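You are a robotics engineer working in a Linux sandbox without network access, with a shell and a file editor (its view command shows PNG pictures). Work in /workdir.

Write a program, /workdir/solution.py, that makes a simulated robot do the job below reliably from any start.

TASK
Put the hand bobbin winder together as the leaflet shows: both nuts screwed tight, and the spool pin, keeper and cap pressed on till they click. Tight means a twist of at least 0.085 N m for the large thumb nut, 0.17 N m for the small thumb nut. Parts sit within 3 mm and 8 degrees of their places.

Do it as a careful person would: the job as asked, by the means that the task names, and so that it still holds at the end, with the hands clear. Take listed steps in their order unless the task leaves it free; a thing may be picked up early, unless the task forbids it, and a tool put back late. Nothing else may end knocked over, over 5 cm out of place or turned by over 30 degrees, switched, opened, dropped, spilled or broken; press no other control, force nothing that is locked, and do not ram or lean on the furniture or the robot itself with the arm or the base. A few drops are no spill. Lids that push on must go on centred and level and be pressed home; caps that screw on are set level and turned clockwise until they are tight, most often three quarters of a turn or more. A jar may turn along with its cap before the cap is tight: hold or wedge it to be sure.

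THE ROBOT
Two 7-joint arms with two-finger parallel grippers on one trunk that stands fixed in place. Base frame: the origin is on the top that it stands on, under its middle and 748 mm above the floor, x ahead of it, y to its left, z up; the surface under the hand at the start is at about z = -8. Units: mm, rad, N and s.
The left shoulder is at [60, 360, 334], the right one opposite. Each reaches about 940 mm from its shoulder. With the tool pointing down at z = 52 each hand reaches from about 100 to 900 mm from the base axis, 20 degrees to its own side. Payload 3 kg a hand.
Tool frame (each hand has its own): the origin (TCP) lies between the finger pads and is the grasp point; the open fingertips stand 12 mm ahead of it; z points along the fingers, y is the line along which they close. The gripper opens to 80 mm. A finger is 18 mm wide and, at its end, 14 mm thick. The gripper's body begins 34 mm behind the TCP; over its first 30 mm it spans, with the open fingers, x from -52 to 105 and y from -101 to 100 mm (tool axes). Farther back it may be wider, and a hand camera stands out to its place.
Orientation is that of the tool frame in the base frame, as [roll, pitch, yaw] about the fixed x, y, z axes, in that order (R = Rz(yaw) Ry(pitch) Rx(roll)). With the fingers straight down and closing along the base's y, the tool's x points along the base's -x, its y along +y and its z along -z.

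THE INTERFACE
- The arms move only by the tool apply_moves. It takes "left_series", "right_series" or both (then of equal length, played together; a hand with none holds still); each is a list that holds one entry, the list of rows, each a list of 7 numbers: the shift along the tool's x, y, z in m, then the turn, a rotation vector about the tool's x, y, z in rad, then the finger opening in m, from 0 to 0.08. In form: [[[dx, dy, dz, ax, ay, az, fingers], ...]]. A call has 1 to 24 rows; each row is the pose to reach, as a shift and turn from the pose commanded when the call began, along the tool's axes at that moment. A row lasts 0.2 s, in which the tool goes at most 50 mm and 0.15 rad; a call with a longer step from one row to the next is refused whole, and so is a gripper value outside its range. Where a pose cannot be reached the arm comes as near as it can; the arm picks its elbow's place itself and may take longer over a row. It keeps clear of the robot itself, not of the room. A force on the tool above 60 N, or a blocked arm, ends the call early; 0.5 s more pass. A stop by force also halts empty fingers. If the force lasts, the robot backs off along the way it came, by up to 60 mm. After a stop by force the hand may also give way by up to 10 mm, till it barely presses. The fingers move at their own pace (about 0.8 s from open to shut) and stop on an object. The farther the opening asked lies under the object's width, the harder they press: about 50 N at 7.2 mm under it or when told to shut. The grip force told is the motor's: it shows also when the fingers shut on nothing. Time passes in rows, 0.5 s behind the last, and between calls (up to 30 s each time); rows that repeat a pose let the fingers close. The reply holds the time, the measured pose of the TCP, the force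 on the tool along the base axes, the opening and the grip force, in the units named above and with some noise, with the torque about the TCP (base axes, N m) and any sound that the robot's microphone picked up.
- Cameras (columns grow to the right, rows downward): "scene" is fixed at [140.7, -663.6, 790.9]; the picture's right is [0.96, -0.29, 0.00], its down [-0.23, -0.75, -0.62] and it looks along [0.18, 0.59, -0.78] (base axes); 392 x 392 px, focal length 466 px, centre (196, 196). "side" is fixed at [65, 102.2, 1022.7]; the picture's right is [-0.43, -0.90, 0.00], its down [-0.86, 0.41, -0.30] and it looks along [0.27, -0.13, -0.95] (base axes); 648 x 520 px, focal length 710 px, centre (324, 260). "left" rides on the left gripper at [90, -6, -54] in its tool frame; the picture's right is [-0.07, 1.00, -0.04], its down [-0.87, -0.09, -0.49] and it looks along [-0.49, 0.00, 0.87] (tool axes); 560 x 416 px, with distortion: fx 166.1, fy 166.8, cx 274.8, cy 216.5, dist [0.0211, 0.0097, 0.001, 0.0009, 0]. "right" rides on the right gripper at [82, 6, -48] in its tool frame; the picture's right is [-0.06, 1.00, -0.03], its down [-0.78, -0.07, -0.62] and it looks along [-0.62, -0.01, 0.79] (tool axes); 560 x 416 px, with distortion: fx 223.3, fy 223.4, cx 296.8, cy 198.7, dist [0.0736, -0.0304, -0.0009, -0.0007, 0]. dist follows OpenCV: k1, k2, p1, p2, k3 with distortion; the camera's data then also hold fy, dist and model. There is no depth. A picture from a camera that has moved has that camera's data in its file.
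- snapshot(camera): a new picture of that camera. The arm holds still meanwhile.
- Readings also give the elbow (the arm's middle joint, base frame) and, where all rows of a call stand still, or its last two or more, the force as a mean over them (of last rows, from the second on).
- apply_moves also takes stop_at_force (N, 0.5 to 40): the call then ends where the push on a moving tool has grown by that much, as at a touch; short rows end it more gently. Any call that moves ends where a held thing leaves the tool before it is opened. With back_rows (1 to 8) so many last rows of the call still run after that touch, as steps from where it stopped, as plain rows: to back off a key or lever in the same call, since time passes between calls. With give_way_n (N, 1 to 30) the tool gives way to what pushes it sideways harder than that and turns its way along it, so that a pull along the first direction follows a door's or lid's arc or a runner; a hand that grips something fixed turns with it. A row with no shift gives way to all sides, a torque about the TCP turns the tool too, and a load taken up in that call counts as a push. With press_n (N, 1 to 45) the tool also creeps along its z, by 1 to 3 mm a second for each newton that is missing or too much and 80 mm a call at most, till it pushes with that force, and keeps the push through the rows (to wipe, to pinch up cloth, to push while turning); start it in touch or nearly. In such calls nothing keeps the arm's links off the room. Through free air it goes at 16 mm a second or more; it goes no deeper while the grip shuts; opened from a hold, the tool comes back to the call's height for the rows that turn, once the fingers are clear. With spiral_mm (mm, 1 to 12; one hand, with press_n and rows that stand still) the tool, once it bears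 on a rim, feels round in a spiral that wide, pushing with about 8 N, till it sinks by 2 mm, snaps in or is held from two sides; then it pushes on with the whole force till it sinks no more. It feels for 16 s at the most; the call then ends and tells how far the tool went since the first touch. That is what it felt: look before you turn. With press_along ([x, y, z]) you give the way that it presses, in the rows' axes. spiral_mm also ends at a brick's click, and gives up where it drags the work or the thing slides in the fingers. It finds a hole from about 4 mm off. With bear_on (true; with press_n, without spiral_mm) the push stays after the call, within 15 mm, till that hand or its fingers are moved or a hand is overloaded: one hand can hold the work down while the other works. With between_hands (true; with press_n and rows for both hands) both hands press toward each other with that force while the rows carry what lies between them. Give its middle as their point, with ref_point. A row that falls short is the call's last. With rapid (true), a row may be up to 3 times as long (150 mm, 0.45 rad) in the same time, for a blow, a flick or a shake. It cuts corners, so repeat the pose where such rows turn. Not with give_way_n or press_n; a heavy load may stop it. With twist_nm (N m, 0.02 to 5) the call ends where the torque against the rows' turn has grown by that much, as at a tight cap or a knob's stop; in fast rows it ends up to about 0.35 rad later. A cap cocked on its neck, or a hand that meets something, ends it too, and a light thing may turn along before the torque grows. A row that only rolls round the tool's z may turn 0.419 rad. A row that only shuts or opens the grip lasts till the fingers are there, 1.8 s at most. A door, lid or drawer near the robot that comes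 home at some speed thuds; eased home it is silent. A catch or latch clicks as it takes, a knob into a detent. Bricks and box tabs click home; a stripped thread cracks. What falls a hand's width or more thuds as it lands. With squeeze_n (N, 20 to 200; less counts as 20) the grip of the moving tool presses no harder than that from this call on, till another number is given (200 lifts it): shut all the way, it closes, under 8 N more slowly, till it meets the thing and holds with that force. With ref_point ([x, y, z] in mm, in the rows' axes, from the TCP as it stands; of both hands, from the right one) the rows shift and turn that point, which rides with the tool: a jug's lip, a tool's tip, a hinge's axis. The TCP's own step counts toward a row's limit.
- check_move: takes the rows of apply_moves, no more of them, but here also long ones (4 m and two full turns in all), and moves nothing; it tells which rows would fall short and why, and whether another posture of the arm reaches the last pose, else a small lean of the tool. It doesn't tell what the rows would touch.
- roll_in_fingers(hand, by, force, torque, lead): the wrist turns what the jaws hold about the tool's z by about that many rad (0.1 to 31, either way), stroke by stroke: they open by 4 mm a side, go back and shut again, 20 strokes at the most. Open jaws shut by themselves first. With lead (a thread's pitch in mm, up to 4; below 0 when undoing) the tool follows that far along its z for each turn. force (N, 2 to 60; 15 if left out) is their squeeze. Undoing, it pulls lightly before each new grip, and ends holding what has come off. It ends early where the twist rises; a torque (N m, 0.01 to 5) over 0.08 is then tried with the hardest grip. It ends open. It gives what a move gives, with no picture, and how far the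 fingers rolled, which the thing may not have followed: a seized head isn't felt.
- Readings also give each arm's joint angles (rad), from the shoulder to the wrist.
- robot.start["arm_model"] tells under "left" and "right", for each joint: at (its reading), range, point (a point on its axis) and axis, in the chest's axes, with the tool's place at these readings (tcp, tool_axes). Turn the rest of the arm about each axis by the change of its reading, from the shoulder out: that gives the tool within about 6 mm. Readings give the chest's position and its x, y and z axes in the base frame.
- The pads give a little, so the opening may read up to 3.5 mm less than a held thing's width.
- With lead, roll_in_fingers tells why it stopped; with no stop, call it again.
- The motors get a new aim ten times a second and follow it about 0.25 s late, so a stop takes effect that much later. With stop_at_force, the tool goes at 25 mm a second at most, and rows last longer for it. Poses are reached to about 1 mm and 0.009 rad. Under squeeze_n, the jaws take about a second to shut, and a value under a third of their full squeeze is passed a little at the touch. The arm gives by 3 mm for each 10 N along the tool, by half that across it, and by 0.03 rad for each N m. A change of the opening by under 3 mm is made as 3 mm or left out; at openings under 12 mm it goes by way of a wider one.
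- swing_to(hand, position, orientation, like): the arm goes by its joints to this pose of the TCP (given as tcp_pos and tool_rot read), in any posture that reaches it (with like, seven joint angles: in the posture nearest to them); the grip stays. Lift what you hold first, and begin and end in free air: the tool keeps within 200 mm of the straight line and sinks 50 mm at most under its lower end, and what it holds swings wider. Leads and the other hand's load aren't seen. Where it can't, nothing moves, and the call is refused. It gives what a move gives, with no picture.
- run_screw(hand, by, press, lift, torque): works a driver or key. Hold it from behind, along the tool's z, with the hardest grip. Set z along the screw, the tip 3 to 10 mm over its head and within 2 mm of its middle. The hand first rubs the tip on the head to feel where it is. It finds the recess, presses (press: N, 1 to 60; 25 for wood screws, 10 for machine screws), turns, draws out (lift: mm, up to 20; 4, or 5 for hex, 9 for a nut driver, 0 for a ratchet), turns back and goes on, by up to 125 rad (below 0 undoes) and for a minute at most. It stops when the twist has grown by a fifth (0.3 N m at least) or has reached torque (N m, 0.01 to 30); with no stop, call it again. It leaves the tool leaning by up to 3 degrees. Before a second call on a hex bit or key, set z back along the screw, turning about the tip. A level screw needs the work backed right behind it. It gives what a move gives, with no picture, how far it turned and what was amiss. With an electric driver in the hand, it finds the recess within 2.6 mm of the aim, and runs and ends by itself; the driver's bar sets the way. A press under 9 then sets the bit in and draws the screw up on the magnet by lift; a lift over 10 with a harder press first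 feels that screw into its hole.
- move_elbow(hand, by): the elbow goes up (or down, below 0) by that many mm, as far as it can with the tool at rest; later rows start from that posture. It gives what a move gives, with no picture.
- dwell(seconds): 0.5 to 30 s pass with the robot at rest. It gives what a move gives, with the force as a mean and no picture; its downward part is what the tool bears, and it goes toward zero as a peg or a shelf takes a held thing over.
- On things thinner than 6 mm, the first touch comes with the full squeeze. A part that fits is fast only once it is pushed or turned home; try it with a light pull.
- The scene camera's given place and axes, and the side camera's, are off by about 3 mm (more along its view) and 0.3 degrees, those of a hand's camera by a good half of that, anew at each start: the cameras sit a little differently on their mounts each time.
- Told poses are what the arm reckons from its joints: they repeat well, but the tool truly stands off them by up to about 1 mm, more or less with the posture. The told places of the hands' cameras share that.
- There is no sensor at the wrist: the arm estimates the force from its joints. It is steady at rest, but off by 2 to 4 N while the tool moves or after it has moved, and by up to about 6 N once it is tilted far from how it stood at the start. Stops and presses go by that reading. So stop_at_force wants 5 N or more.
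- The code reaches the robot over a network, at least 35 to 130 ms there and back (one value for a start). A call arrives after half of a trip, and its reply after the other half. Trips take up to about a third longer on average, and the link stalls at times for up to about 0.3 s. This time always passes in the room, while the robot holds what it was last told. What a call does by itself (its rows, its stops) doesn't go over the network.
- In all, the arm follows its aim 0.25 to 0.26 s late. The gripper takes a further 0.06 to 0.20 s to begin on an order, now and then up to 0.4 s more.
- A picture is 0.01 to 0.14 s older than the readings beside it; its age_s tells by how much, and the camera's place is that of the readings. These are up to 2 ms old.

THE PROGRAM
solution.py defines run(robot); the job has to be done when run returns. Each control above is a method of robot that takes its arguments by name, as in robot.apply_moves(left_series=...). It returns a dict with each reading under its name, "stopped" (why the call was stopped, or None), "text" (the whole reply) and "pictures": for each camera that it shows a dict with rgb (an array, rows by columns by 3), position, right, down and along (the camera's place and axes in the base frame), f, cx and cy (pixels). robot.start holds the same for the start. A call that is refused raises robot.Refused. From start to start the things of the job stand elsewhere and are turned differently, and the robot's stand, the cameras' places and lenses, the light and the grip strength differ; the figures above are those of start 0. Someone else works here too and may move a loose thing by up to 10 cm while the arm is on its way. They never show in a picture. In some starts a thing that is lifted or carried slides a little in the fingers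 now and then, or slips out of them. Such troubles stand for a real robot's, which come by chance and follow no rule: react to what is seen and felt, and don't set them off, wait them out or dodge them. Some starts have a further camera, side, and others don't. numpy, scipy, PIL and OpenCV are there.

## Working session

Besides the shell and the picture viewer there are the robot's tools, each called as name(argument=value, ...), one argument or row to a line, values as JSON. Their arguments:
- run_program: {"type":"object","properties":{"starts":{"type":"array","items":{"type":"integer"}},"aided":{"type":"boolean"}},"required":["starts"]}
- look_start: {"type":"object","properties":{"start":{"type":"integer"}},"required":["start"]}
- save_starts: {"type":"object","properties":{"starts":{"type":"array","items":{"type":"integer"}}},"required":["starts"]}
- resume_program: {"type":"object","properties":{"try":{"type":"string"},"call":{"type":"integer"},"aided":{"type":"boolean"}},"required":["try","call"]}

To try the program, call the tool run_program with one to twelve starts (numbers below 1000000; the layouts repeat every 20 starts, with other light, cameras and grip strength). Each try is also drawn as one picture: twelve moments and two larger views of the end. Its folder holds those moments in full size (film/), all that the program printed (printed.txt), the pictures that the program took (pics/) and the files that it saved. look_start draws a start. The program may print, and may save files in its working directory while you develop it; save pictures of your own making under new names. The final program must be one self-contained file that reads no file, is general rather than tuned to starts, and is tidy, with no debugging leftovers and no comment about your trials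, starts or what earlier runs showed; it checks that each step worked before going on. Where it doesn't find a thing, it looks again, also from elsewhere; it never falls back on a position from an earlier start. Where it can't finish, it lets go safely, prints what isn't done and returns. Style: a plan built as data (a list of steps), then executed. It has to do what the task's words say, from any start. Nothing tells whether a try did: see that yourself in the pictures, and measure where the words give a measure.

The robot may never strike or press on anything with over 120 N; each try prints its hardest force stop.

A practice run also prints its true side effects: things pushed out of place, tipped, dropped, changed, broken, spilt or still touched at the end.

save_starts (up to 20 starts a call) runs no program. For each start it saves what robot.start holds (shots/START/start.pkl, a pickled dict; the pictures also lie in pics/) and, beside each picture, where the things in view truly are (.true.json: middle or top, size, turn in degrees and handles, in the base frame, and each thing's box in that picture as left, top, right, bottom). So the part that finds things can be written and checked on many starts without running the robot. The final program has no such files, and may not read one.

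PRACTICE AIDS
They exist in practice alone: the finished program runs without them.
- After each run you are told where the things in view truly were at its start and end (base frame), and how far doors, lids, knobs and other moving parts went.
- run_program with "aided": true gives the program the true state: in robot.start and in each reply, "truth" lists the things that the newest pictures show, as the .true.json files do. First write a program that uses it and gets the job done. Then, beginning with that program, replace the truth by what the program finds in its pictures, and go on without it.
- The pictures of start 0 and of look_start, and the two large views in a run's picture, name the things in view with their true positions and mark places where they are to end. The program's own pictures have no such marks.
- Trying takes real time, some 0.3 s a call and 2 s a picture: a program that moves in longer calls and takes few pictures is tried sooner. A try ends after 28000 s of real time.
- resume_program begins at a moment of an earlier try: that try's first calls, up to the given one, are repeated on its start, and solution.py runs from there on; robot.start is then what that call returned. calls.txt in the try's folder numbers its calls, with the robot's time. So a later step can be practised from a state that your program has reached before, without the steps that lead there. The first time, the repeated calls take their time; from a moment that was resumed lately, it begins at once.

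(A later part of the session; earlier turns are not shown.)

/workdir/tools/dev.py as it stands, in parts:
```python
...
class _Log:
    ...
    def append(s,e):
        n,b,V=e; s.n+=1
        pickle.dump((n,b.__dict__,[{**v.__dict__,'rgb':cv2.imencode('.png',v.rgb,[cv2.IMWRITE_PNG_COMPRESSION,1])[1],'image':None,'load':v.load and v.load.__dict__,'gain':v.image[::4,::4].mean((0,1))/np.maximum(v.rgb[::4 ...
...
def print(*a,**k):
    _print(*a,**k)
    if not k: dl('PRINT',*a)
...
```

```bash
cd /workdir; python3 - <<'E'
import re,glob,collections
C=collections.Counter()
for f in sorted(glob.glob('runs/0[123]*/dev.txt')):
    seq=[];name='';rot=[]
    def flush():
        if any(s[2] for s in seq):
            i=next(k for k,s in enumerate(seq) if s[2])
            if f[5:8]>='029' or len(seq)>i+1: print(f[5:-8].replace('start',''),name[:1],'%.1f'%sum(s[0] for s in seq[:i+1]),' '.join('%.2f/%d%s'%(a,b,'R' if c else '') for a,b,c in seq[i:][:6]),''.join(tw),rot[-1:] ,end=' ;; ')
    tw=[]
    for l in open(f):
        if 'STEP' in l: flush(); seq=[]; tw=[]; rot=[]; name=l.split('STEP ')[1].strip()
        m=re.search(r'rolled: (-?[\d.]+) \| strokes: (\d+)(.*)',l)
        if m: seq.append((float(m[1]),int(m[2]),'rose' in m[3])); C[re.sub(r'[\d.]+','#',m[3])[:150]]+=1
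        if 'twist_nm' in l: tw.append('B' if 'torque grew' in l else '-')
        m=re.search(r'locate_base.* w \[.* (-?[\d.]+) *\]',l)
        if m and seq: rot.append(float(m[1]))
print();print(C)
E
```

```text
013_21 l 38.1 0.38/2R 0.02/2R 0.04/2R 0.28/2R 0.80/2  [] ;; 013_26 l 44.2 6.54/5R 0.04/2R 0.04/2R 0.04/2R 0.02/2R 0.04/2R  [] ;; 013_31 l 36.9 11.78/6R 0.04/2R 0.04/2R 0.17/2R 0.31/2R 0.80/2  [] ;; 015_42 s 31.5 6.35/5R 0.04/2R -B [0.52] ;; 015_46 s 42.9 5.17/5R 0.02/2R -B [0.6] ;; 015_49 s 36.7 11.54/6R 7.16/7R -B [0.49] ;; 015_51 s 42.2 4.49/4R 4.92/4R 7.28/7R --B [1.08] ;; 024_53 l 33.4 8.31/5R 0.04/2R 0.04/2R 0.04/2R 0.04/2R 0.04/2R BB [-0.32] ;; 024_54 l 44.1 6.35/5R 0.04/2R 0.04/2R 0.04/2R 0.04/2R 0.02/2R BB [-0.21] ;; 024_57 s 46.3 6.35/7R 5.71/6R BB [0.95] ;; 024_58 l 36.5 11.35/6R 0.04/2R BB [-0.36] ;; 029_72 l 31.5 1.48/3R BB [-0.33] ;; 029_72 s 36.1 0.04/2R BB [-0.17] ;; 029_73 l 33.7 0.66/2R BB [-0.3] ;; 029_73 s 43.6 1.61/3R -B [0.38] ;; 029_74 l 43.9 1.89/3R BB [-0.19] ;; 029_74 s 48.1 0.04/2R -- [-0.44] ;; 029_75 l 38.3 2.27/3R BB [-0.25] ;; 029_75 s 31.8 1.75/4R BB [0.13] ;; 029_76 l 44.3 2.27/3R BB [-0.23] ;; 029_76 s 43.2 1.17/4R -B [-0.46] ;; 029_77 l 31.9 1.89/3R BB [0.03] ;; 029_77 s 42.1 0.04/2R -B [-0.27] ;; 029_88 l 35.3 2.27/3R BB [-0.41] ;; 029_88 s 37.0 0.98/2R BB [0.18] ;; 029_89 l 31.5 1.48/3R BB [-0.11] ;; 029_89 s 36.5 0.49/2R -B [-0.74] ;; 030_100 l 40.3 1.24/3R BB [-0.46] ;; 030_101 l 39.2 0.21/2R BB [-0.61] ;; 030_102 l 39.8 0.73/2R BB [-0.26] ;; 030_102 s 31.5 1.48/3R -B [1.05] ;; 030_103 l 38.3 2.27/3R BB [-0.26] ;; 030_103 s 34.4 1.41/3R -B [0.08] ;; 030_106 l 44.3 2.27/3R BB [0.06] ;; 030_106 s 42.8 0.82/2R BB [0.41] ;; 030_110 l 45.4 0.38/2R 0.02/2R BBBB [0.07] ;; 030_110 s 33.8 0.73/2R -B [0.45] ;; 034_120 l 39.8 0.73/2R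 BB [-0.58] ;; 034_120 s 48.1 0.04/2R -B [-0.53] ;; 034_121 l 38.3 2.27/3R BB [-0.23] ;; 034_121 s 48.1 0.04/2R -B [-0.68] ;; 034_123 l 39.1 0.04/2R BB [-0.29] ;; 034_123 s 34.5 1.48/3R BB [-0.65] ;; 034_127 l 41.3 2.27/3R BB [-0.06] ;; 034_127 s 34.5 1.48/3R BB [0.53] ;; 034_132 l 31.6 1.61/3R BB [-0.27] ;; 034_132 s 34.5 1.47/4R BB [0.08] ;; 034_135 l 38.4 2.43/3R BB [0.16] ;; 034_135 s 31.4 1.41/3R -B [0.05] ;; 034_136 l 44.5 2.43/3R BB [-0.01] ;; 034_136 s 41.4 2.41/3R 0.04/2R --BB [-0.1] ;; 034_137 l 31.9 1.89/3R BB [-5.76] ;; 034_137 s 38.3 2.25/3R 0.04/2R ---- [-9.03] ;; 
Counter({'': 676, ' | stopped: the twist at the wrist rose to the torque asked for': 135, ' | stopped: the jaws are shut, and hold nothing': 4, ' | stopped: the grip shut on nothing': 1})
```

```bash
cd /workdir && wc -l src/*.py && cat src/e_hand.py
```

```text
  161 src/a_kit.py
  200 src/b_vision.py
   72 src/c_search.py
  235 src/d_scene.py
  276 src/e_hand.py
  155 src/f_plan.py
  483 src/g_job.py
   46 src/h_run.py
 1628 total
# --------------------------------------------------------------------------- the arms

FINGERS_DOWN = np.diag([-1.0, 1.0, -1.0])
WIDE_OPEN = 80.0
PLAY = 9.0  # the open fingers stand so much wider than a part
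HARDEST_PRESS = 45.0  # the most that press_n takes; more comes from the arm's own spring
ARM_GIVE, ARM_SPLAY = 0.44, 0.11  # mm that the tool gives upward and outward for each newton it presses
# The gripper's back, the camera and the wrist, as boxes in the tool frame.
HAND_FITTINGS = np.array([([-52, -45, -110], [-33, 45, -34]), ([33, -38, -110], [114, 38, -32]),
                          ([-58, -58, -270], [58, 58, -110])], float)


def tool_axes(attitude):
    """An attitude is (yaw, tilt, roll). At yaw 0 the camera is on the robot's side; a tilt swings
    the fingers away from the camera, a roll swings them sideways."""
    yaw, tilt, roll = attitude
    return Rotation.from_euler("ZXY", [yaw, roll, -tilt]).as_matrix() @ FINGERS_DOWN


def attitude_of(rot, near):
    """The attitude of a tool with these axes, with the yaw that is nearest to a given one."""
    yaw, roll, tilt = Rotation.from_matrix(rot @ FINGERS_DOWN).as_euler("ZXY")
    return np.array([near + wrap(yaw - near), -tilt, roll])


def clearance(points, pos, rot, boxes):
    """The least distance from the points to boxes that ride with the tool, up to 40 mm."""
    local = (points - pos) @ rot
    local = local[((local > boxes[:, 0].min(0) - 40) & (local < boxes[:, 1].max(0) + 40)).all(1), None]
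    outside = np.maximum(np.maximum(boxes[:, 0] - local, local - boxes[:, 1]), 0)
    return np.sqrt((outside ** 2).sum(-1).min(initial=1600))


class ArmModel:
    """The arm's kinematics, to choose postures and to tell what it reaches."""
    MARGIN = np.array([0.15, 0.1, 0.15, 0.06, 0.15, 0.12, 0.12])
    WRIST = 207.0  # how far the wrist lies behind the TCP

    def __init__(self, start, side):
        model = start["arm_model"][side]
        origin, axes = np.array(start["chest position"]), np.array(start["chest axes"])
        self.sign = 1 if side == "left" else -1
        self.points, self.axes = np.array(model["point"]) @ axes + origin, np.array(model["axis"]) @ axes
        self.tcp, self.tool = np.array(model["tcp"]) @ axes + origin, (np.array(model["tool_axes"]) @ axes).T
        self.rest, self.shoulder = np.array(model["at"]), self.points[0, :2]
        self.low, self.high = np.array(model["range"]).T + [self.MARGIN, -self.MARGIN]
        self.low[3] = 0.95  # the elbow is not to go straight

    def bearing(self, pos):
        return np.arctan2(pos[1] - self.shoulder[1], pos[0] - self.shoulder[0])

    def outreach(self, pos, attitude):
        """The way from the shoulder out to the wrist, as seen from above."""
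        return (pos - self.WRIST * tool_axes(attitude)[:, 2])[:2] - self.shoulder

    def easy_yaw(self, pos):
        """The yaw at which the last joint stands in the middle of its range."""
        return self.bearing(pos) + self.sign * (self.low[6] + self.high[6]) / 2

    def forward(self, joints):
        """The tool's place and axes, and the Jacobian."""
        rot, shift, points, axes = np.eye(3), np.zeros(3), [], []
        for point, axis, step in zip(self.points, self.axes, turn(self.axes * (joints - self.rest)[:, None])):
            points.append(rot @ point + shift)
            axes.append(rot @ axis)
            shift, rot = shift + rot @ (point - step @ point), rot @ step
        pos = rot @ self.tcp + shift
        return pos, rot @ self.tool, np.c_[np.cross(axes, pos - np.array(points)) / 400, axes].T

    def posture(self, pos, attitude):
        """Joint angles, with the elbow up, that reach a pose; None if there are none."""
        bearing = self.bearing(pos)
        joints = np.array([-self.sign * bearing, 0.3, 0, 2.2, 0, 0.65, self.sign * (attitude[0] - bearing)])
        goal = tool_axes(attitude)
        for _ in range(20):
            here, rot, jacobian = self.forward(joints)
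            error = np.r_[(pos - here) / 400, Rotation.from_matrix(goal @ rot.T).as_rotvec()]
            if np.linalg.norm(error) < 2e-3:
                return joints if (joints > self.low).all() and (joints < self.high).all() else None
            jacobian[:, 2] = 0
            step = jacobian.T @ np.linalg.solve(jacobian @ jacobian.T + 1e-3 * np.eye(6), error)
            joints += step * min(1, 0.6 / abs(step).max())
        return None


class Hand:
    """One arm with its gripper and camera. It keeps track of the commanded pose, its aim."""

    def __init__(self, robot, side):
        self.robot, self.side = robot, side
        self.arm = ArmModel(robot.start, side)
        self.mount_error, self.gain = np.zeros(6), np.ones(3)
        self.held, self.held_width = None, 0.0
        self.clicked = False
        self.note(robot.start)
        self.opening = min(self.width, WIDE_OPEN)
        self.resync()

    def note(self, reply):
        self.time = reply["time"]
        self.pos = np.array(reply[self.side + "_tcp_pos"], float)
        self.rot = Rotation.from_euler("xyz", reply[self.side + "_tool_rot"]).as_matrix()
        self.width = reply[self.side + "_grip_width"]
        self.joints = np.array(reply[self.side + "_joint angles"])
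        self.clicked |= bool(re.search("heard:.*(snap|click)", reply["text"]))
        return reply

    def resync(self):
        """Takes the measured pose for the aim, after a call that chose its own way."""
        self.aim, self.aim_rot = self.pos.copy(), self.rot.copy()
        self.attitude = attitude_of(self.rot, self.arm.bearing(self.pos) + self.arm.sign * self.joints[6])

    @property
    def load(self):
        """The held part, in the base frame."""
        return self.held.moved(self.pos, self.rot)

    def boxes(self, opening=None):
        """Boxes round the hand at that opening, or else as it is now and with its load."""
        if opening is not None:
            return np.vstack([hand_boxes(opening), HAND_FITTINGS])
        if self.held is None:
            return self.boxes(self.opening)
        points = np.vstack([skin(self.held), self.held.pos])
        return np.vstack([self.boxes(self.width), [(points.min(0), points.max(0))]])

    def reaches(self, pos, attitude):
        return (clearance(ROBOT_SKIN, pos, tool_axes(attitude), self.boxes(WIDE_OPEN)) > 2
                and self.arm.posture(pos, attitude) is not None)

    def play(self, poses, **options):
        """Goes through poses (place, axes), one a row."""
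        while poses:
            part, poses = poses[:24], poses[24:]
            rows = [[*((pos - self.aim) @ self.aim_rot / 1000),
                     *Rotation.from_matrix(self.aim_rot.T @ rot).as_rotvec(), self.opening / 1000]
                    for pos, rot in part]
            series = {self.side + "_series": [np.array(rows).tolist()]}
            reply = self.note(self.robot.apply_moves(**series, **options))
            self.aim, self.aim_rot = part[-1]
            if reply["stopped"] or np.linalg.norm(self.aim - self.pos) > 20:
                self.resync()
                break
        if self.held and (self.width < self.held_width / 2 or "left the tool" in (reply["stopped"] or "")):
            self.check_hold()
        return reply

    def check_hold(self):
        """After a slip, the fingers either have the part by a thinner piece above, or have lost it."""
        held, self.held = self.held, None
        self.grip(0)
        tips = held.local([0, 0, 12])[2]
        for r, low, high in PROFILES[held.name]:
            if high > max(low, tips) and -3.5 < self.width - 2 * r * held.scale < 1.5 and self.width > 2:
                self.held, self.held_width = replace(held, pos=held.at(min(tips - low, 0))), self.width
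                return
        self.grip(self.held_width + PLAY)
        raise Trouble("it slipped out of the fingers")

    def line(self, start, end, step=35.0):
        """Poses (place, attitude) from one to another, a row apart, that keep off the shoulder.

        A long turn is made upright, since a tilted hand could take the wrist over its dead point.
        """
        def blend(t):
            return a_turn * np.maximum(1 - t * ease, 0) + b_turn * np.maximum(1 - (1 - t) * ease, 0)

        (a, a_turn), (b, b_turn) = start, end
        ease = np.maximum(abs(b_turn[0] - a_turn[0]) * np.array([0, 1, 1]), 1)
        swept = 10 * np.linalg.norm(np.diff(blend(np.linspace(0, 1, 11)[:, None]), axis=0), axis=1).max()
        count = int(np.ceil(max(np.linalg.norm(b - a) / step, swept / 0.11, 1)))
        nearest = min(330, *(np.linalg.norm(self.arm.outreach(*pose)) for pose in (start, end)))
        for t in np.linspace(0, 1, count + 1)[1:]:
            pos, attitude = a + t * (b - a), blend(t)
            out = self.arm.outreach(pos, attitude)
            pos[:2] += unit(out) * max(nearest - np.linalg.norm(out), 0)
            yield pos, attitude

    def move(self, pos, attitude=None, step=35.0, rest=0, **options):
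        """Goes to a pose by step mm a row and stays there for rest rows."""
        goal = np.array(pos, float), self.attitude if attitude is None else np.array(attitude, float)
        poses = [(p, tool_axes(a)) for p, a in self.line((self.aim, self.attitude), goal, step)]
        self.attitude = goal[1]
        reply = self.play(poses + poses[-1:] * rest, **options)
        return self.move(*goal, step, rest, **options) if "left the tool" in (reply["stopped"] or "") else reply

    def settle(self, place, point=np.zeros(3), tolerance=0.25, back=UP):
        """Brings a point of the tool to a place; tells whether the way was free.

        The joints stick, so each try comes in afresh.
        """
        goal = place - tool_axes(self.attitude) @ point
        for gain in (1, 0.6, 0.6, 0.5, 0.5, 0.4, 0.4):
            poses = [(goal + back * height, tool_axes(self.attitude)) for height in (6, 6, 4, 2, 0, 0)]
            if self.play(poses, stop_at_force=14)["stopped"]:
                return False
            error = place - self.pos - self.rot @ point
            if np.linalg.norm(error * (1, 1, 0.4)) < tolerance:
                break
            goal = goal + gain * np.clip(error, -4, 4)
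        return True

    def descend(self, pos, back=UP):
        """Brings the open fingers down round a part."""
        if (self.move(pos + 6 * back, step=5, stop_at_force=12)["stopped"]
                or not self.settle(pos, tolerance=0.45, back=back)):
            raise Trouble("the hand met something on its way down")

    def swing(self, pos, attitude, like=None):
        """Goes to a pose by the joints, to get a posture like that one or else the usual. The tool strays on the way."""
        like = self.arm.posture(pos, attitude) if like is None else like
        if like is not None and abs(like - self.joints).max() > 0.35:
            with suppress(self.robot.Refused):
                self.note(self.robot.swing_to(
                    hand=self.side, position=pos.tolist(), like=like.tolist(),
                    orientation=Rotation.from_matrix(tool_axes(attitude)).as_euler("xyz").tolist()))
                self.resync()

    def grip(self, opening, **options):
        self.opening = float(np.clip(opening, 0, WIDE_OPEN))
        return self.play([(self.aim, self.aim_rot)] * 3, **options)

    def let_go(self, opening):
        self.held = None
        self.grip(opening)

    def press(self, forces, depth=np.inf):
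        """Pushes straight down with one force after the other, till it clicks or has sunk so deep, and eases off."""
        place, start = self.pos.copy(), self.aim.copy()
        outward = np.r_[unit(place[:2] - self.arm.shoulder), 0]
        for force, growth in zip(forces, np.diff([0, *forces])):
            aim = self.aim + 0.5 * (place - self.pos) * (1, 1, 0) - ARM_SPLAY * growth * outward
            if force <= HARDEST_PRESS:
                reply = self.play([(aim, self.aim_rot)] * 6, press_n=force, press_along=(-self.aim_rot[2]).tolist())
            else:
                reply = self.play([(aim - ARM_GIVE * growth * UP, self.aim_rot)] * 6)
            if self.clicked or reply["stopped"] or place[2] - self.pos[2] > depth:
                break
        self.aim[2] = self.pos[2] - ARM_GIVE * reply[self.side + "_ft_force"][2]
        self.move([*start[:2], self.pos[2]], step=3, rest=1)
        self.resync()

    def feel_for_hole(self):
        self.play([(self.aim, self.aim_rot)] * 6, press_n=8, press_along=(-self.aim_rot[2]).tolist(), spiral_mm=4)
        self.resync()

    def swivel(self, pos, yaw):
        """Turns the open, upright hand about its own axis."""
        rows = int(abs(yaw - self.attitude[0]) / 0.35) + 2
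        yaws, self.attitude = np.linspace(self.attitude[0], yaw, rows), np.array([yaw, 0, 0])
        self.play([(pos, tool_axes((each, 0, 0))) for each in (*yaws, yaw)])

    def twist(self, angle, torque, opening):
        """Turns a nut slowly with the hardest grip and lets go. Tells whether it bore the torque before the pads slid."""
        self.grip(0, squeeze_n=200)
        poses = [(self.aim, self.aim_rot @ turn([0, 0, angle * row / 24])) for row in range(1, 25)]
        borne = "torque grew" in (self.play(poses, twist_nm=torque)["stopped"] or "")
        self.grip(opening)
        self.resync()
        return borne

    def roll(self, angle, squeeze, torque, lead):
        """Turns what lies between the fingers. Tells whether the twist rose to the torque."""
        reply = self.note(self.robot.roll_in_fingers(hand=self.side, by=angle, force=squeeze, torque=torque, lead=lead))
        self.opening = self.width
        self.resync()
        if "nothing" in reply["text"] or "passed its limit" in reply["text"]:
            self.grip(WIDE_OPEN / 2)
            raise Trouble("the fingers lost it while turning")
        return "rose to the torque" in reply["text"]

    def look(self):
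        picture = self.robot.snapshot(camera=self.side)["pictures"][self.side]
        return View(picture, self.pos, self.rot, self.width, self.mount_error, self.gain, self.held and self.load)
```

```bash
cd /workdir && cat src/g_job.py | head -330
```

```text
# --------------------------------------------------------------------------- doing the job

class Job:
    TIME_LIMIT = 3000.0
    PRESSES = (10, 14, 18, 22, 26, 30, 34, 38, 42, 45, 45, 48, 51)
    STROKE, STROKES = 3.0, 15  # a stroke of the wrist, and the most that a nut's thread takes
    ELBOW_BACK = np.array([0.55, -0.95, -1.1, 2.55, -0.85, 1.3, 0.25])  # leaves the other arm the most room

    def __init__(self, robot, plan):
        self.hands = [Hand(robot, "left"), Hand(robot, "right")]
        self.mishaps = Trouble, robot.Refused
        self.plan, self.done = plan, []
        self.scene, self.sweeps = None, []

    def other(self, hand):
        return self.hands[hand is self.hands[0]]

    # ---- getting about

    def straighten_elbow(self, hand, obstacles):
        """Puts a wandered elbow back up, where the hand has room to stray meanwhile."""
        like = hand.arm.posture(hand.aim, hand.attitude)
        if like is not None:
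            way = [hand.arm.forward(joints)[:2] for joints in np.linspace(hand.joints, like, 7)]
            if all(pos[2] > self.scene.level + 90 and clearance(obstacles, pos, rot, hand.boxes()) > 30
                   for pos, rot in way):
                hand.swing(hand.aim, hand.attitude)

    def unwind(self, hand):
        """Frees an arm whose joints are at their ends: high over the work, they turn back to the usual posture."""
        out = hand.pos[:2] - hand.arm.shoulder
        pos = np.r_[hand.arm.shoulder + unit(out) * np.clip(np.linalg.norm(out), 380, 480), self.scene.level + 280]
        attitude = (hand.arm.easy_yaw(pos), 0, 0)
        hand.resync()
        hand.move([*hand.pos[:2], pos[2]])
        hand.resync()
        usual = hand.arm.posture(pos, attitude)
        if usual is not None:
            way = np.linspace(hand.joints, usual, int(abs(usual - hand.joints).sum() / 0.06) + 2)
            hand.play([hand.arm.forward(joints)[:2] for joints in way])
            hand.resync()
            hand.swing(pos, attitude)

    def way_to(self, hand, goal, obstacles):
        """The corners of the lowest way that is clear."""
        def gap(poses):
            return min(clearance(obstacles, pos, tool_axes(attitude), boxes) for pos, attitude in poses)

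        ends, boxes = [(hand.aim, hand.attitude), goal], hand.boxes()
        if np.linalg.norm((goal[0] - hand.aim)[:2]) < 90 and gap(hand.line(*ends, 10)) >= np.clip(gap(ends) - 1, 4, 14):
            return [goal]
        ways = [[(np.array([*pos[:2], max(pos[2], self.scene.level + HOVER + extra)]), attitude) for pos, attitude in ends]
                for extra in (0, 30, 60, 100, 140, 190)]
        return max(ways, key=lambda way: min(gap(hand.line(*way, 10)), 28 if hand.held else 14)) + [goal]

    def travel(self, hand, pos, attitude):
        obstacles, goal = self.scene.obstacles(), (np.array(pos, float), np.array(attitude, float))
        for _ in range(2):
            if np.linalg.norm(hand.aim - hand.pos) > 2:
                hand.resync()
            self.straighten_elbow(hand, obstacles)
            for place, turned in self.way_to(hand, goal, obstacles):
                if np.linalg.norm(place - hand.aim) + 100 * np.linalg.norm(turned - hand.attitude) > 0.5:
                    if hand.move(place, turned, rest=1)["stopped"]:
                        raise Trouble(f"the {hand.side} arm was stopped on its way")
                    if np.linalg.norm(hand.pos - place) > 10:
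                        break
                    self.straighten_elbow(hand, obstacles)
            else:
                return
            self.unwind(hand)
        raise Trouble(f"the {hand.side} arm fell short of its goal")

    @staticmethod
    def rest_pose(hand):
        return np.array([360.0, hand.arm.sign * 620, 290]), np.array([hand.arm.sign * 0.3, 0, 0])

    def park(self, hand):
        pos, attitude = self.rest_pose(hand)
        if np.linalg.norm(hand.pos - pos) > 30:
            self.travel(hand, pos, attitude)
        hand.swing(pos, attitude, self.ELBOW_BACK)

    def inspect(self, hand, pos, attitude, aside=True):
        """Views of what lies under a pose, from beside it and from there; from higher up if need be."""
        obstacles, boxes, rot = self.scene.obstacles(), hand.boxes(), tool_axes(attitude)
        views, margin = [], 20 if hand.held else 9
        for offsets in [[(60, 0), (35, 45), (35, -45), (0, 50), (0, -50), (-40, 0)]] * aside + [[(0, 0)]]:
            places = (pos + turn([0, 0, attitude[0]]) @ (*offset, rise)
                      for rise in range(0, 200, 15) for offset in offsets)
            place = next((p for p in places
                          if clearance(obstacles, p, rot, boxes) > margin and hand.reaches(p, attitude)), None)
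            if place is None:
                raise Trouble("there is no room to look from")
            self.travel(hand, place, attitude)
            views.append(hand.look())
        return views

    # ---- finding things

    def overlook(self, hand, x, y):
        """A view straight down, from a height that is clear of everything on the board."""
        pos, attitude = (x, hand.arm.sign * y, 195), (0, -0.45, 0)
        if self.scene:
            self.travel(hand, pos, attitude)
        else:
            hand.move(pos, attitude, rest=1)
        return hand.look()

    def sweep(self, hand, shift=0.0):
        views = [self.overlook(hand, x, y + shift)
                 for x, y in ((470, 80), (340, 80), (340, 260), (470, 260), (470, 440), (340, 440))]
        hand.move(*self.rest_pose(hand))
        return views

    def search_base(self, hand):
        for x, y in ((390, 0), (450, 80), (340, -80)):
            base = find_base([self.overlook(hand, x, y + aside) for aside in (70, -50)])
            if base:
                return base
        raise Trouble("the winder's base was not found")

    def calibrate(self, hand, base):
        """Learns how the hand's camera sits and how it sees colour, from views all round the base."""
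        views = []
        for twist, height, tilt in ((1.1, 115, 0), (-0.1, 170, 0), (-1.2, 115, 0), (-2.3, 130, 0),
                                    (-0.6, 135, 0.4), (-0.6, 135, -0.45)):
            yaw = hand.arm.bearing(base.pos) + hand.arm.sign * twist
            hand.move(base.pos + turn([0, 0, yaw]) @ (30 * (tilt >= 0), 0, height), (yaw, tilt, 0), rest=2)
            views.append(hand.look())
        base, share = fit(base, views, (5, 5, 5), (0, 0, 0.05), 2, (20, 16, 12, 8, 5, 3, 2, 1.5),
                          mount=hand.mount_error)
        if share < 0.6:
            hand.mount_error[:] = 0
            return None
        plate = base.world(lattice(np.arange(-100, 101, 20), (-55, -10, 15, 55), [PLATE_TOP]))
        colours = [view.sample(view.project(plate)[None])[0][view.sees(plate)] for view in views]
        hand.gain *= PLATE_COLOUR / np.median(np.vstack(colours), 0)
        return base

    def look_around(self):
        for hand in self.hands:
            hand.move([min(hand.aim[0], 450), hand.aim[1], max(hand.aim[2], 310)])
            hand.move(*self.rest_pose(hand))
            hand.swing(*self.rest_pose(hand))
        bases, views = [], []
        for hand in self.hands:
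            base = self.calibrate(hand, self.search_base(hand)) or self.calibrate(hand, self.search_base(hand))
            if base is None:
                raise Trouble("the winder's base could not be measured")
            bases.append(base)
            views += self.sweep(hand)
        self.scene = Scene(replace(base, pos=np.mean([b.pos for b in bases], 0),
                                   scale=np.mean([b.scale for b in bases])), views)
        self.scene.take_stock(views, self.wanted() + ["holder"] * 2)
        self.scene.note_fixtures()

    def wanted(self):
        return [step.part for step in self.plan if step not in self.scene.mounted]

    def look_around_again(self, shift):
        views = []
        for hand in self.hands:
            self.park(self.other(hand))
            hand.grip(WIDE_OPEN)
            views += self.sweep(hand, shift)
        self.scene.take_stock(views, self.wanted())

    def approach(self, step):
        """Brings a hand over the step's part and measures it from there. Returns it and the grip."""
        scene, hands = self.scene, self.hands
        part = None
        for _ in range(8):
            part = part or next((body for body in scene.loose if body.name == step.part), None)
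            stance = part and pick_stance(scene, hands, part, step)
            if not stance:
                if not self.sweeps:
                    break
                scene.loose, part = [body for body in scene.loose if body is not part], None
                self.look_around_again(self.sweeps.pop(0))
                continue
            hand, expected = stance.hand, part
            self.park(self.other(hand))
            hand.opening = WIDE_OPEN
            low = np.array([*stance.pos[:2], max(part.top[2] + 28, scene.level + 60)])
            for _ in range(2):
                views = self.inspect(hand, np.array([*low[:2], scene.level + HOVER]), stance.attitude, aside=False)
                views += self.inspect(hand, low, stance.attitude)
                part = scene.follow(part or expected, views, 120)
                if part and (scene.measure(part, views[-1:], [])[1] > 0.3 or not views[-1].sees(part.middle)):
                    break
            if part and np.linalg.norm(part.middle - expected.middle) < 15:
                scene.follow_neighbours(part, views)
                stance = pick_stance(scene, hands, part, step, only=hand)
                if stance:
                    return part, stance
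        raise Trouble("no hand can get at it" if part else "it was not found")

    # ---- taking a part

    def sight_load(self, hand, view):
        """Looks how far the upright part has slid down in the fingers."""
        load = hand.held.moved(view.tcp, view.tool)
        fits = [fit(replace(load, pos=load.pos - slide * UP), [view], (0.3, 0.3, 1.5), reaches=(3, 2, 1.5))
                for slide in np.arange(0, min(HEIGHT[load.name], 28), 2.0)]
        body, share = max(fits, key=lambda result: result[1])
        if share < fits[0][1] + 0.12:
            body, share = fits[0]
        if share > 0.4 and abs(body.pos[2] - load.pos[2]) > 1.5:
            hand.held = replace(hand.held, pos=hand.held.pos + (body.pos[2] - load.pos[2]) * view.tool[2])

    def close_on(self, hand, part, step, width):
        """Shuts the fingers on a part, which they centre, and notes how it sits in them."""
        hand.grip(0, squeeze_n=step.squeeze)
        if not max(width - 5.5, 1.5) < hand.width < width + 2.5:
            hand.grip(width + PLAY)
            hand.move(hand.aim - 40 * hand.rot[:, 2], step=10)
            raise Trouble("the fingers did not close on it")
        held, hand.held_width = part.seen_from(hand.pos, hand.rot), hand.width
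        hand.held = replace(held, pos=held.pos * (1, 0, 1), rot=turn([0, np.pi + upright_tilt(held), 0]),
                            rows=stack(PROFILES[part.name]))

    def fetch(self, step):
        """Takes the step's part so that it can be held upright. Returns the hand that has it."""
        part, stance = self.approach(step)
        hand, back = stance.hand, UP if part.lying else part.axis
        hand.grip(stance.opening)
        self.travel(hand, stance.pos + back * (hand.aim - stance.pos)[2] / back[2], stance.attitude)
        hand.descend(stance.pos, back)
        self.close_on(hand, part, step, stance.opening - PLAY)
        self.scene.loose.remove(part)
        hand.move(hand.aim + 25 * UP, step=6)
        if part.lying and part.name not in LONG:
            raise Trouble("it lay on its side and has to be stood up first")
        return self.hand_over(hand, step) if part.lying else hand

    def hand_over(self, giver, step):
        """Passes a part that is held from the side to the other hand, which takes it by its top."""
        taker = self.other(giver)
        pair = handover_stances(self.scene, giver, taker, giver.held, giver.width + PLAY, step)
        if pair is None:
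            raise Trouble("it can't be passed from hand to hand")
        give, take = pair
        rot = tool_axes(take.attitude)
        self.travel(giver, give.pos, give.attitude)
        taker.opening = WIDE_OPEN
        self.travel(taker, take.pos + rot @ (0, 0, -90), take.attitude)
        views = []
        for offset in ((0, 40, -55), (0, -40, -55), (0, 0, -40)):
            taker.move(take.pos + rot @ offset, rest=2)
            views.append(taker.look())
        part, share = fit(giver.load, views, (4, 4, 4), (0.1, 0.1, 0.1), reaches=(12, 8, 5, 3, 2, 1.5))
        if share < 0.4:
            raise Trouble("it could not be made out in the other hand")
        taker.grip(take.opening)
        pos = part.at(free_end(giver.held, step)) - rot @ PAD
        taker.move(pos - 6 * rot[:, 2], step=6)
        taker.settle(pos, tolerance=0.45, back=-rot[:, 2])
        self.close_on(taker, part, step, take.opening - PLAY - 4)
        giver.let_go(giver.width + 20)
        giver.move(giver.aim - 90 * giver.rot[:, 2], step=20)
        self.park(giver)
        return taker

    def set_down(self, hand):
        """Puts the held part on the nearest free spot of the board; a short one so that it tips on its foot."""
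        scene, held = self.scene, hand.held
        obstacles, boxes = scene.obstacles(), hand.boxes()
        lying = held.name in LONG and abs(upright_tilt(held)) > 0.8
        tilt = 0.0 if lying else np.clip(upright_tilt(held), *TIPPING)
        spots = scene.board.world(lattice(*[np.arange(50 - half, half - 50, 20) for half in scene.board_half], [0]))
        rated = []
        for spot in spots:
            attitude = (hand.arm.easy_yaw(spot), tilt, 0.0)
            rot = tool_axes(attitude)
            pos = spot - rot @ held.middle * (1, 1, 0) - UP * (corners(boxes) @ rot.T)[:, 2].min()
            rated.append((np.linalg.norm(pos - hand.pos) / 30 - clearance(obstacles, pos, rot, boxes), pos, attitude))
        for _, pos, attitude in sorted(rated, key=lambda option: option[0]):
            if hand.reaches(pos, attitude) and hand.reaches(pos + HOVER * UP, attitude):
                break
        else:
            raise Trouble("there is no place to put it")
        self.travel(hand, pos + 25 * UP, attitude)
        hand.move(pos - 12 * UP, step=2, stop_at_force=8)
        part = hand.load
        scene.loose.append(part if lying else replace(part, pos=[*part.pos[:2], scene.level], rot=np.eye(3)))
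        hand.let_go(hand.width + PLAY + 3)

    # ---- putting it on

    def locate_base(self, hand, views):
        """Measures the base anew. Tells whether it stood about where it was expected."""
        scene, before = self.scene, self.scene.base
        for shift, swivel, reaches in ((2, 0.02, (4, 2.5, 1.5)), (8, 0.1, (24, 16, 9, 5, 2.5, 1.5))):
            base, share = fit(before, views, (shift, shift, 1), (0, 0, swivel), 0.2, reaches, scene.assembly())
            if share > 0.6:
                break
        else:
            base = self.search_base(hand)
        scene.base = base
        return share > 0.6 and np.linalg.norm(base.pos - before.pos) < 8

    def aim_at_post(self, hand, step):
        """Carries the part over its post and measures where the post is. Returns its foot."""
        scene = self.scene
        for _ in range(3):
            stance = seat_stance(scene, hand, step, upright_tilt(hand.held))
            if stance is None:
                raise Trouble("there is no room for the hand at its seat")
            over = scene.base.world([*POSTS[step.post][0], step.entry + 26])
            views = self.inspect(hand, over - tool_axes(stance.attitude) @ hand.held.pos, stance.attitude)
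            if self.locate_base(hand, views):
                break
        else:
            raise Trouble("the winder's base could not be measured")
        self.sight_load(hand, views[-1])
        foot = scene.base.world([*POSTS[step.post][0], 0])
        shaft = next((s for s in scene.mounted if s.post == step.post and s.part in SHAFTS), None)
        if shaft:
            body, share = fit(scene.seat(shaft), views, (1, 1, 1), (0.03, 0.03, 0), reaches=(7, 4, 2.5, 1.5),
                              others=scene.assembly(shaft))
            if share > 0.4:
                foot[:2] = body.top[:2]
        return foot

    def lower(self, hand, step):
        """Lets the part down on its post as far as it goes with a light push."""
        def height():
            return (hand.load.pos[2] - foot[2]) / self.scene.scale
```

```bash
cd /workdir && sed -n '331,$p' src/g_job.py; cat src/h_run.py
```

```text
        for _ in range(3):
            foot = self.aim_at_post(hand, step)
            hand.settle(foot + UP * (step.entry * self.scene.scale + 3), hand.held.pos)
            over = hand.aim + 15 * UP
            hand.move(hand.aim - UP * (height() - step.rest + 12), step=1.5, stop_at_force=8)
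            if height() > step.rest + 2.5:
                self.sight_load(hand, hand.look())
            if height() > max(step.rest + 2.5, step.entry - 2.5):
                hand.feel_for_hole()
            elif height() > step.rest + 2.5:
                hand.press([12, 12])
            if height() < np.clip(step.entry - 3, step.rest + 3, step.rest + 8):
                return
            hand.move([*hand.aim[:2], over[2]], step=5)
        raise Trouble("it does not go down on its post")

    def press_home(self, hand, step):
        """Presses harder and harder till it clicks: through the grip, and else on its top.

        A short part is pushed only lightly through the grip, since sliding fingers would strike what is under it.
        """
        hand.clicked |= self.other(hand).clicked
        if hand.held and not hand.clicked:
            room = hand.load.pos[2] - self.scene.seat(step).pos[2]
            hand.press(self.PRESSES if step.part in SHAFTS else self.PRESSES[:2], depth=room + 3)
        for _ in range(2):
            if not hand.clicked:
                self.withdraw(hand, step)
                top = self.sight_seated(hand, step, step.entry - step.seat).top
                hand.grip(0, squeeze_n=200)
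                self.travel(hand, top + 25 * UP, (hand.attitude[0], 0, 0))
                hand.settle(top + 16 * UP)
                hand.move(top, step=1.5, stop_at_force=8)
                hand.press(self.PRESSES, depth=step.entry - step.seat)
        if not hand.clicked:
            raise Trouble("it did not click")

    def screw_tight(self, hand, step):
        """Runs the nut down its thread till it bears well over its twist; then firms it up with the hardest grip."""
        scene, rises = self.scene, 0
        opening = grip_width(step, scene.scale) + PLAY
        pos = scene.seat(step).at(step.turn_grip) + 12 * UP
        yaw = hand.arm.easy_yaw(pos)
        hand.let_go(opening)
        hand.move([*pos[:2], max(pos[2] + 6, hand.aim[2])], (yaw, 0, 0))
        hand.descend(pos)
        for stroke in range(self.STROKES + 8):
            hand.swivel(pos, yaw + self.STROKE / 2)
            squeeze = 40 if rises or stroke > self.STROKES else 15
            rose = hand.roll(self.STROKE, squeeze, 1.35 * step.twist, step.lead)
            if np.linalg.norm(hand.pos - pos) > 6.5:
                raise Trouble("the hand strayed while turning it")
            rises += rose
            if rose:
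                borne = []
                for _ in range(2):
                    hand.swivel(pos, yaw)
                    borne.append(hand.twist(1.8 * step.twist, 1.3 * step.twist + 0.18, opening))
                if any(borne) or rises > 1 or stroke > self.STROKES:
                    return
        raise Trouble("it did not get tight")

    def withdraw(self, hand, step):
        if hand.held:
            hand.let_go(grip_width(step, self.scene.scale) + PLAY)
        top = max(step.entry, step.seat + HEIGHT[step.part]) * self.scene.scale
        hand.move([*hand.aim[:2], max(self.scene.level + top + 30, hand.aim[2])], step=10)

    def sight_seated(self, hand, step, tolerance=3.0):
        """The part as it is seen on its post, at most so far over its seat."""
        scene = self.scene
        hand.grip(WIDE_OPEN)
        pos = np.array([*scene.seat(step).pos[:2], max(hand.aim[2], scene.level + 120)])
        for _ in range(2):
            views = self.inspect(hand, pos, hand.attitude)
            if self.locate_base(hand, views):
                break
        seat = scene.seat(step)
        body, share = max((fit(replace(seat, pos=seat.pos + rise * UP), views, (0.7, 0.7, 2), reaches=(5, 3, 1.5),
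                               others=scene.assembly(step)) for rise in np.arange(0, tolerance, 3)),
                          key=lambda result: result[1])
        x, y, z = body.pos - seat.pos
        least = 0.36 if step in scene.mounted else 0.5  # less will do where it was felt to go on
        if share < least or np.hypot(x, y) > max(tolerance, 4) or not -3 < z < tolerance:
            raise Trouble("it is not seen at its place")
        return body

    # ---- the whole step

    def free_hands(self):
        """Sets down what the hands hold and lifts them clear."""
        for hand in self.hands:
            with suppress(*self.mishaps):
                hand.move([*hand.aim[:2], max(hand.aim[2] + 60 * bool(hand.held), self.scene.level + HOVER)], step=10)
        for hand in sorted(self.hands, key=lambda hand: bool(hand.held)):
            with suppress(*self.mishaps):
                if hand.held:
                    self.set_down(hand)
                self.park(hand)

    def bring(self, step):
        """Gets the part on its post. Returns the hand that did it."""
        hand = self.fetch(step)
        for either in self.hands:
            either.clicked = False
        self.lower(hand, step)
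        self.scene.mounted.append(step)
        return hand

    def find_on_post(self, step):
        """After a mishap, looks whether the part is on its post. If so, returns the hand that is over it."""
        def missing():
            return self.wanted().count(step.part) > sum(body.name == step.part for body in scene.loose)

        scene = self.scene
        if step not in scene.mounted and missing() and self.sweeps:
            self.look_around_again(self.sweeps.pop(0))
        scene.mounted = list(self.done)
        if missing():
            options = filter(None, (seat_stance(scene, hand, step, 0.0) for hand in self.hands))
            for stance in sorted(options, key=lambda stance: stance.cost):
                self.park(self.other(stance.hand))
                self.travel(stance.hand, [*stance.pos[:2], scene.level + HOVER + 20], stance.attitude)
                with suppress(Trouble):
                    self.sight_seated(stance.hand, step, (step.entry if step.clicks else step.rest) + 3 - step.seat)
                    scene.mounted.append(step)
                    return stance.hand
        return None

    def carry_out(self, step):
        """Does one step of the plan, in several tries if need be."""
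        self.scene.shunned, self.sweeps = [], [0, 50, -60, 25, -30]
        for attempt in range(7):
            if max(hand.time for hand in self.hands) > self.TIME_LIMIT:
                break
            try:
                if any(hand.held for hand in self.hands):
                    raise Trouble("it could not be set down")
                hand = attempt and self.find_on_post(step) or self.bring(step)
                if step.clicks:
                    self.press_home(hand, step)
                if step.twist:
                    self.screw_tight(hand, step)
                self.withdraw(hand, step)
                self.sight_seated(hand, step)
                self.done.append(step)
                return
            except self.mishaps as trouble:
                print(f"{step.part}: {trouble}")
                self.scene.shunned += [Stance(2.0, hand, hand.pos, hand.attitude, 0) for hand in self.hands]
                self.free_hands()
        raise Trouble(f"the {step.part} could not be put on")

# --------------------------------------------------------------------------- the plan

@dataclass(eq=False)
class Step:
    """One part to put on. Heights are nominal; those of its foot are over the board."""
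    part: str
    post: str
    entry: float             # its foot's height when it meets the post
    rest: float              # ... when a light push has brought it down
    seat: float              # ... when it is home
    grip: float              # the fingertips' height over its foot
    side_grips: tuple = ()   # where along it to take it when it lies on its side
    squeeze: float = 200.0
    twist: float = 0.0       # N m at which a nut counts as tight
    lead: float = 0.0        # the pitch of a nut's thread
    turn_grip: float = 0.0   # the fingertips' height over a nut's seat while they turn it
    clicks: bool = False


PLAN = [
    Step("crank wheel", "axle", 77, 34.6, 34.6, grip=16),
    Step("large thumb nut", "axle", 77, 73, 65.5, grip=3, twist=0.085, lead=1.25, turn_grip=7.5),
    Step("drive spindle", "bush", 35.6, 21.8, 21.8, grip=31, side_grips=(18, 35, 58)),
    Step("long-arm bobbin", "bush", 87.5, 68.5, 68, grip=1.5),
    Step("bobbin keeper", "bush", 87.5, 80, 78.4, grip=3, clicks=True),
    Step("tension disc", "stud", 72.7, 34.8, 34.8, grip=-1.5),
    Step("tension disc", "stud", 72.7, 40.2, 39.7, grip=-1),
    Step("tension spring", "stud", 72.7, 44.6, 44.6, grip=3, squeeze=20),
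    Step("small thumb nut", "stud", 72.7, 67, 60.8, grip=4, twist=0.17, lead=1.0, turn_grip=4),
    Step("spool pin", "socket", 34.8, 27.5, 22.2, grip=76, side_grips=(42, 18, 56, 85), clicks=True),
    Step("large spool", "socket", 120.3, 45.7, 45.2, grip=35, side_grips=(14, 48)),
    Step("spool cap", "socket", 120.3, 109.5, 107, grip=4.5, clicks=True),
]


def run(robot):
    job = Job(robot, PLAN)
    try:
        job.look_around()
        for step in PLAN:
            job.carry_out(step)
        print("The winder is put together.")
    except job.mishaps as trouble:
        print(f"Stopped: {trouble}. Not done:", ", ".join(step.part for step in PLAN if step not in job.done))
    if job.scene:
        job.free_hands()
```

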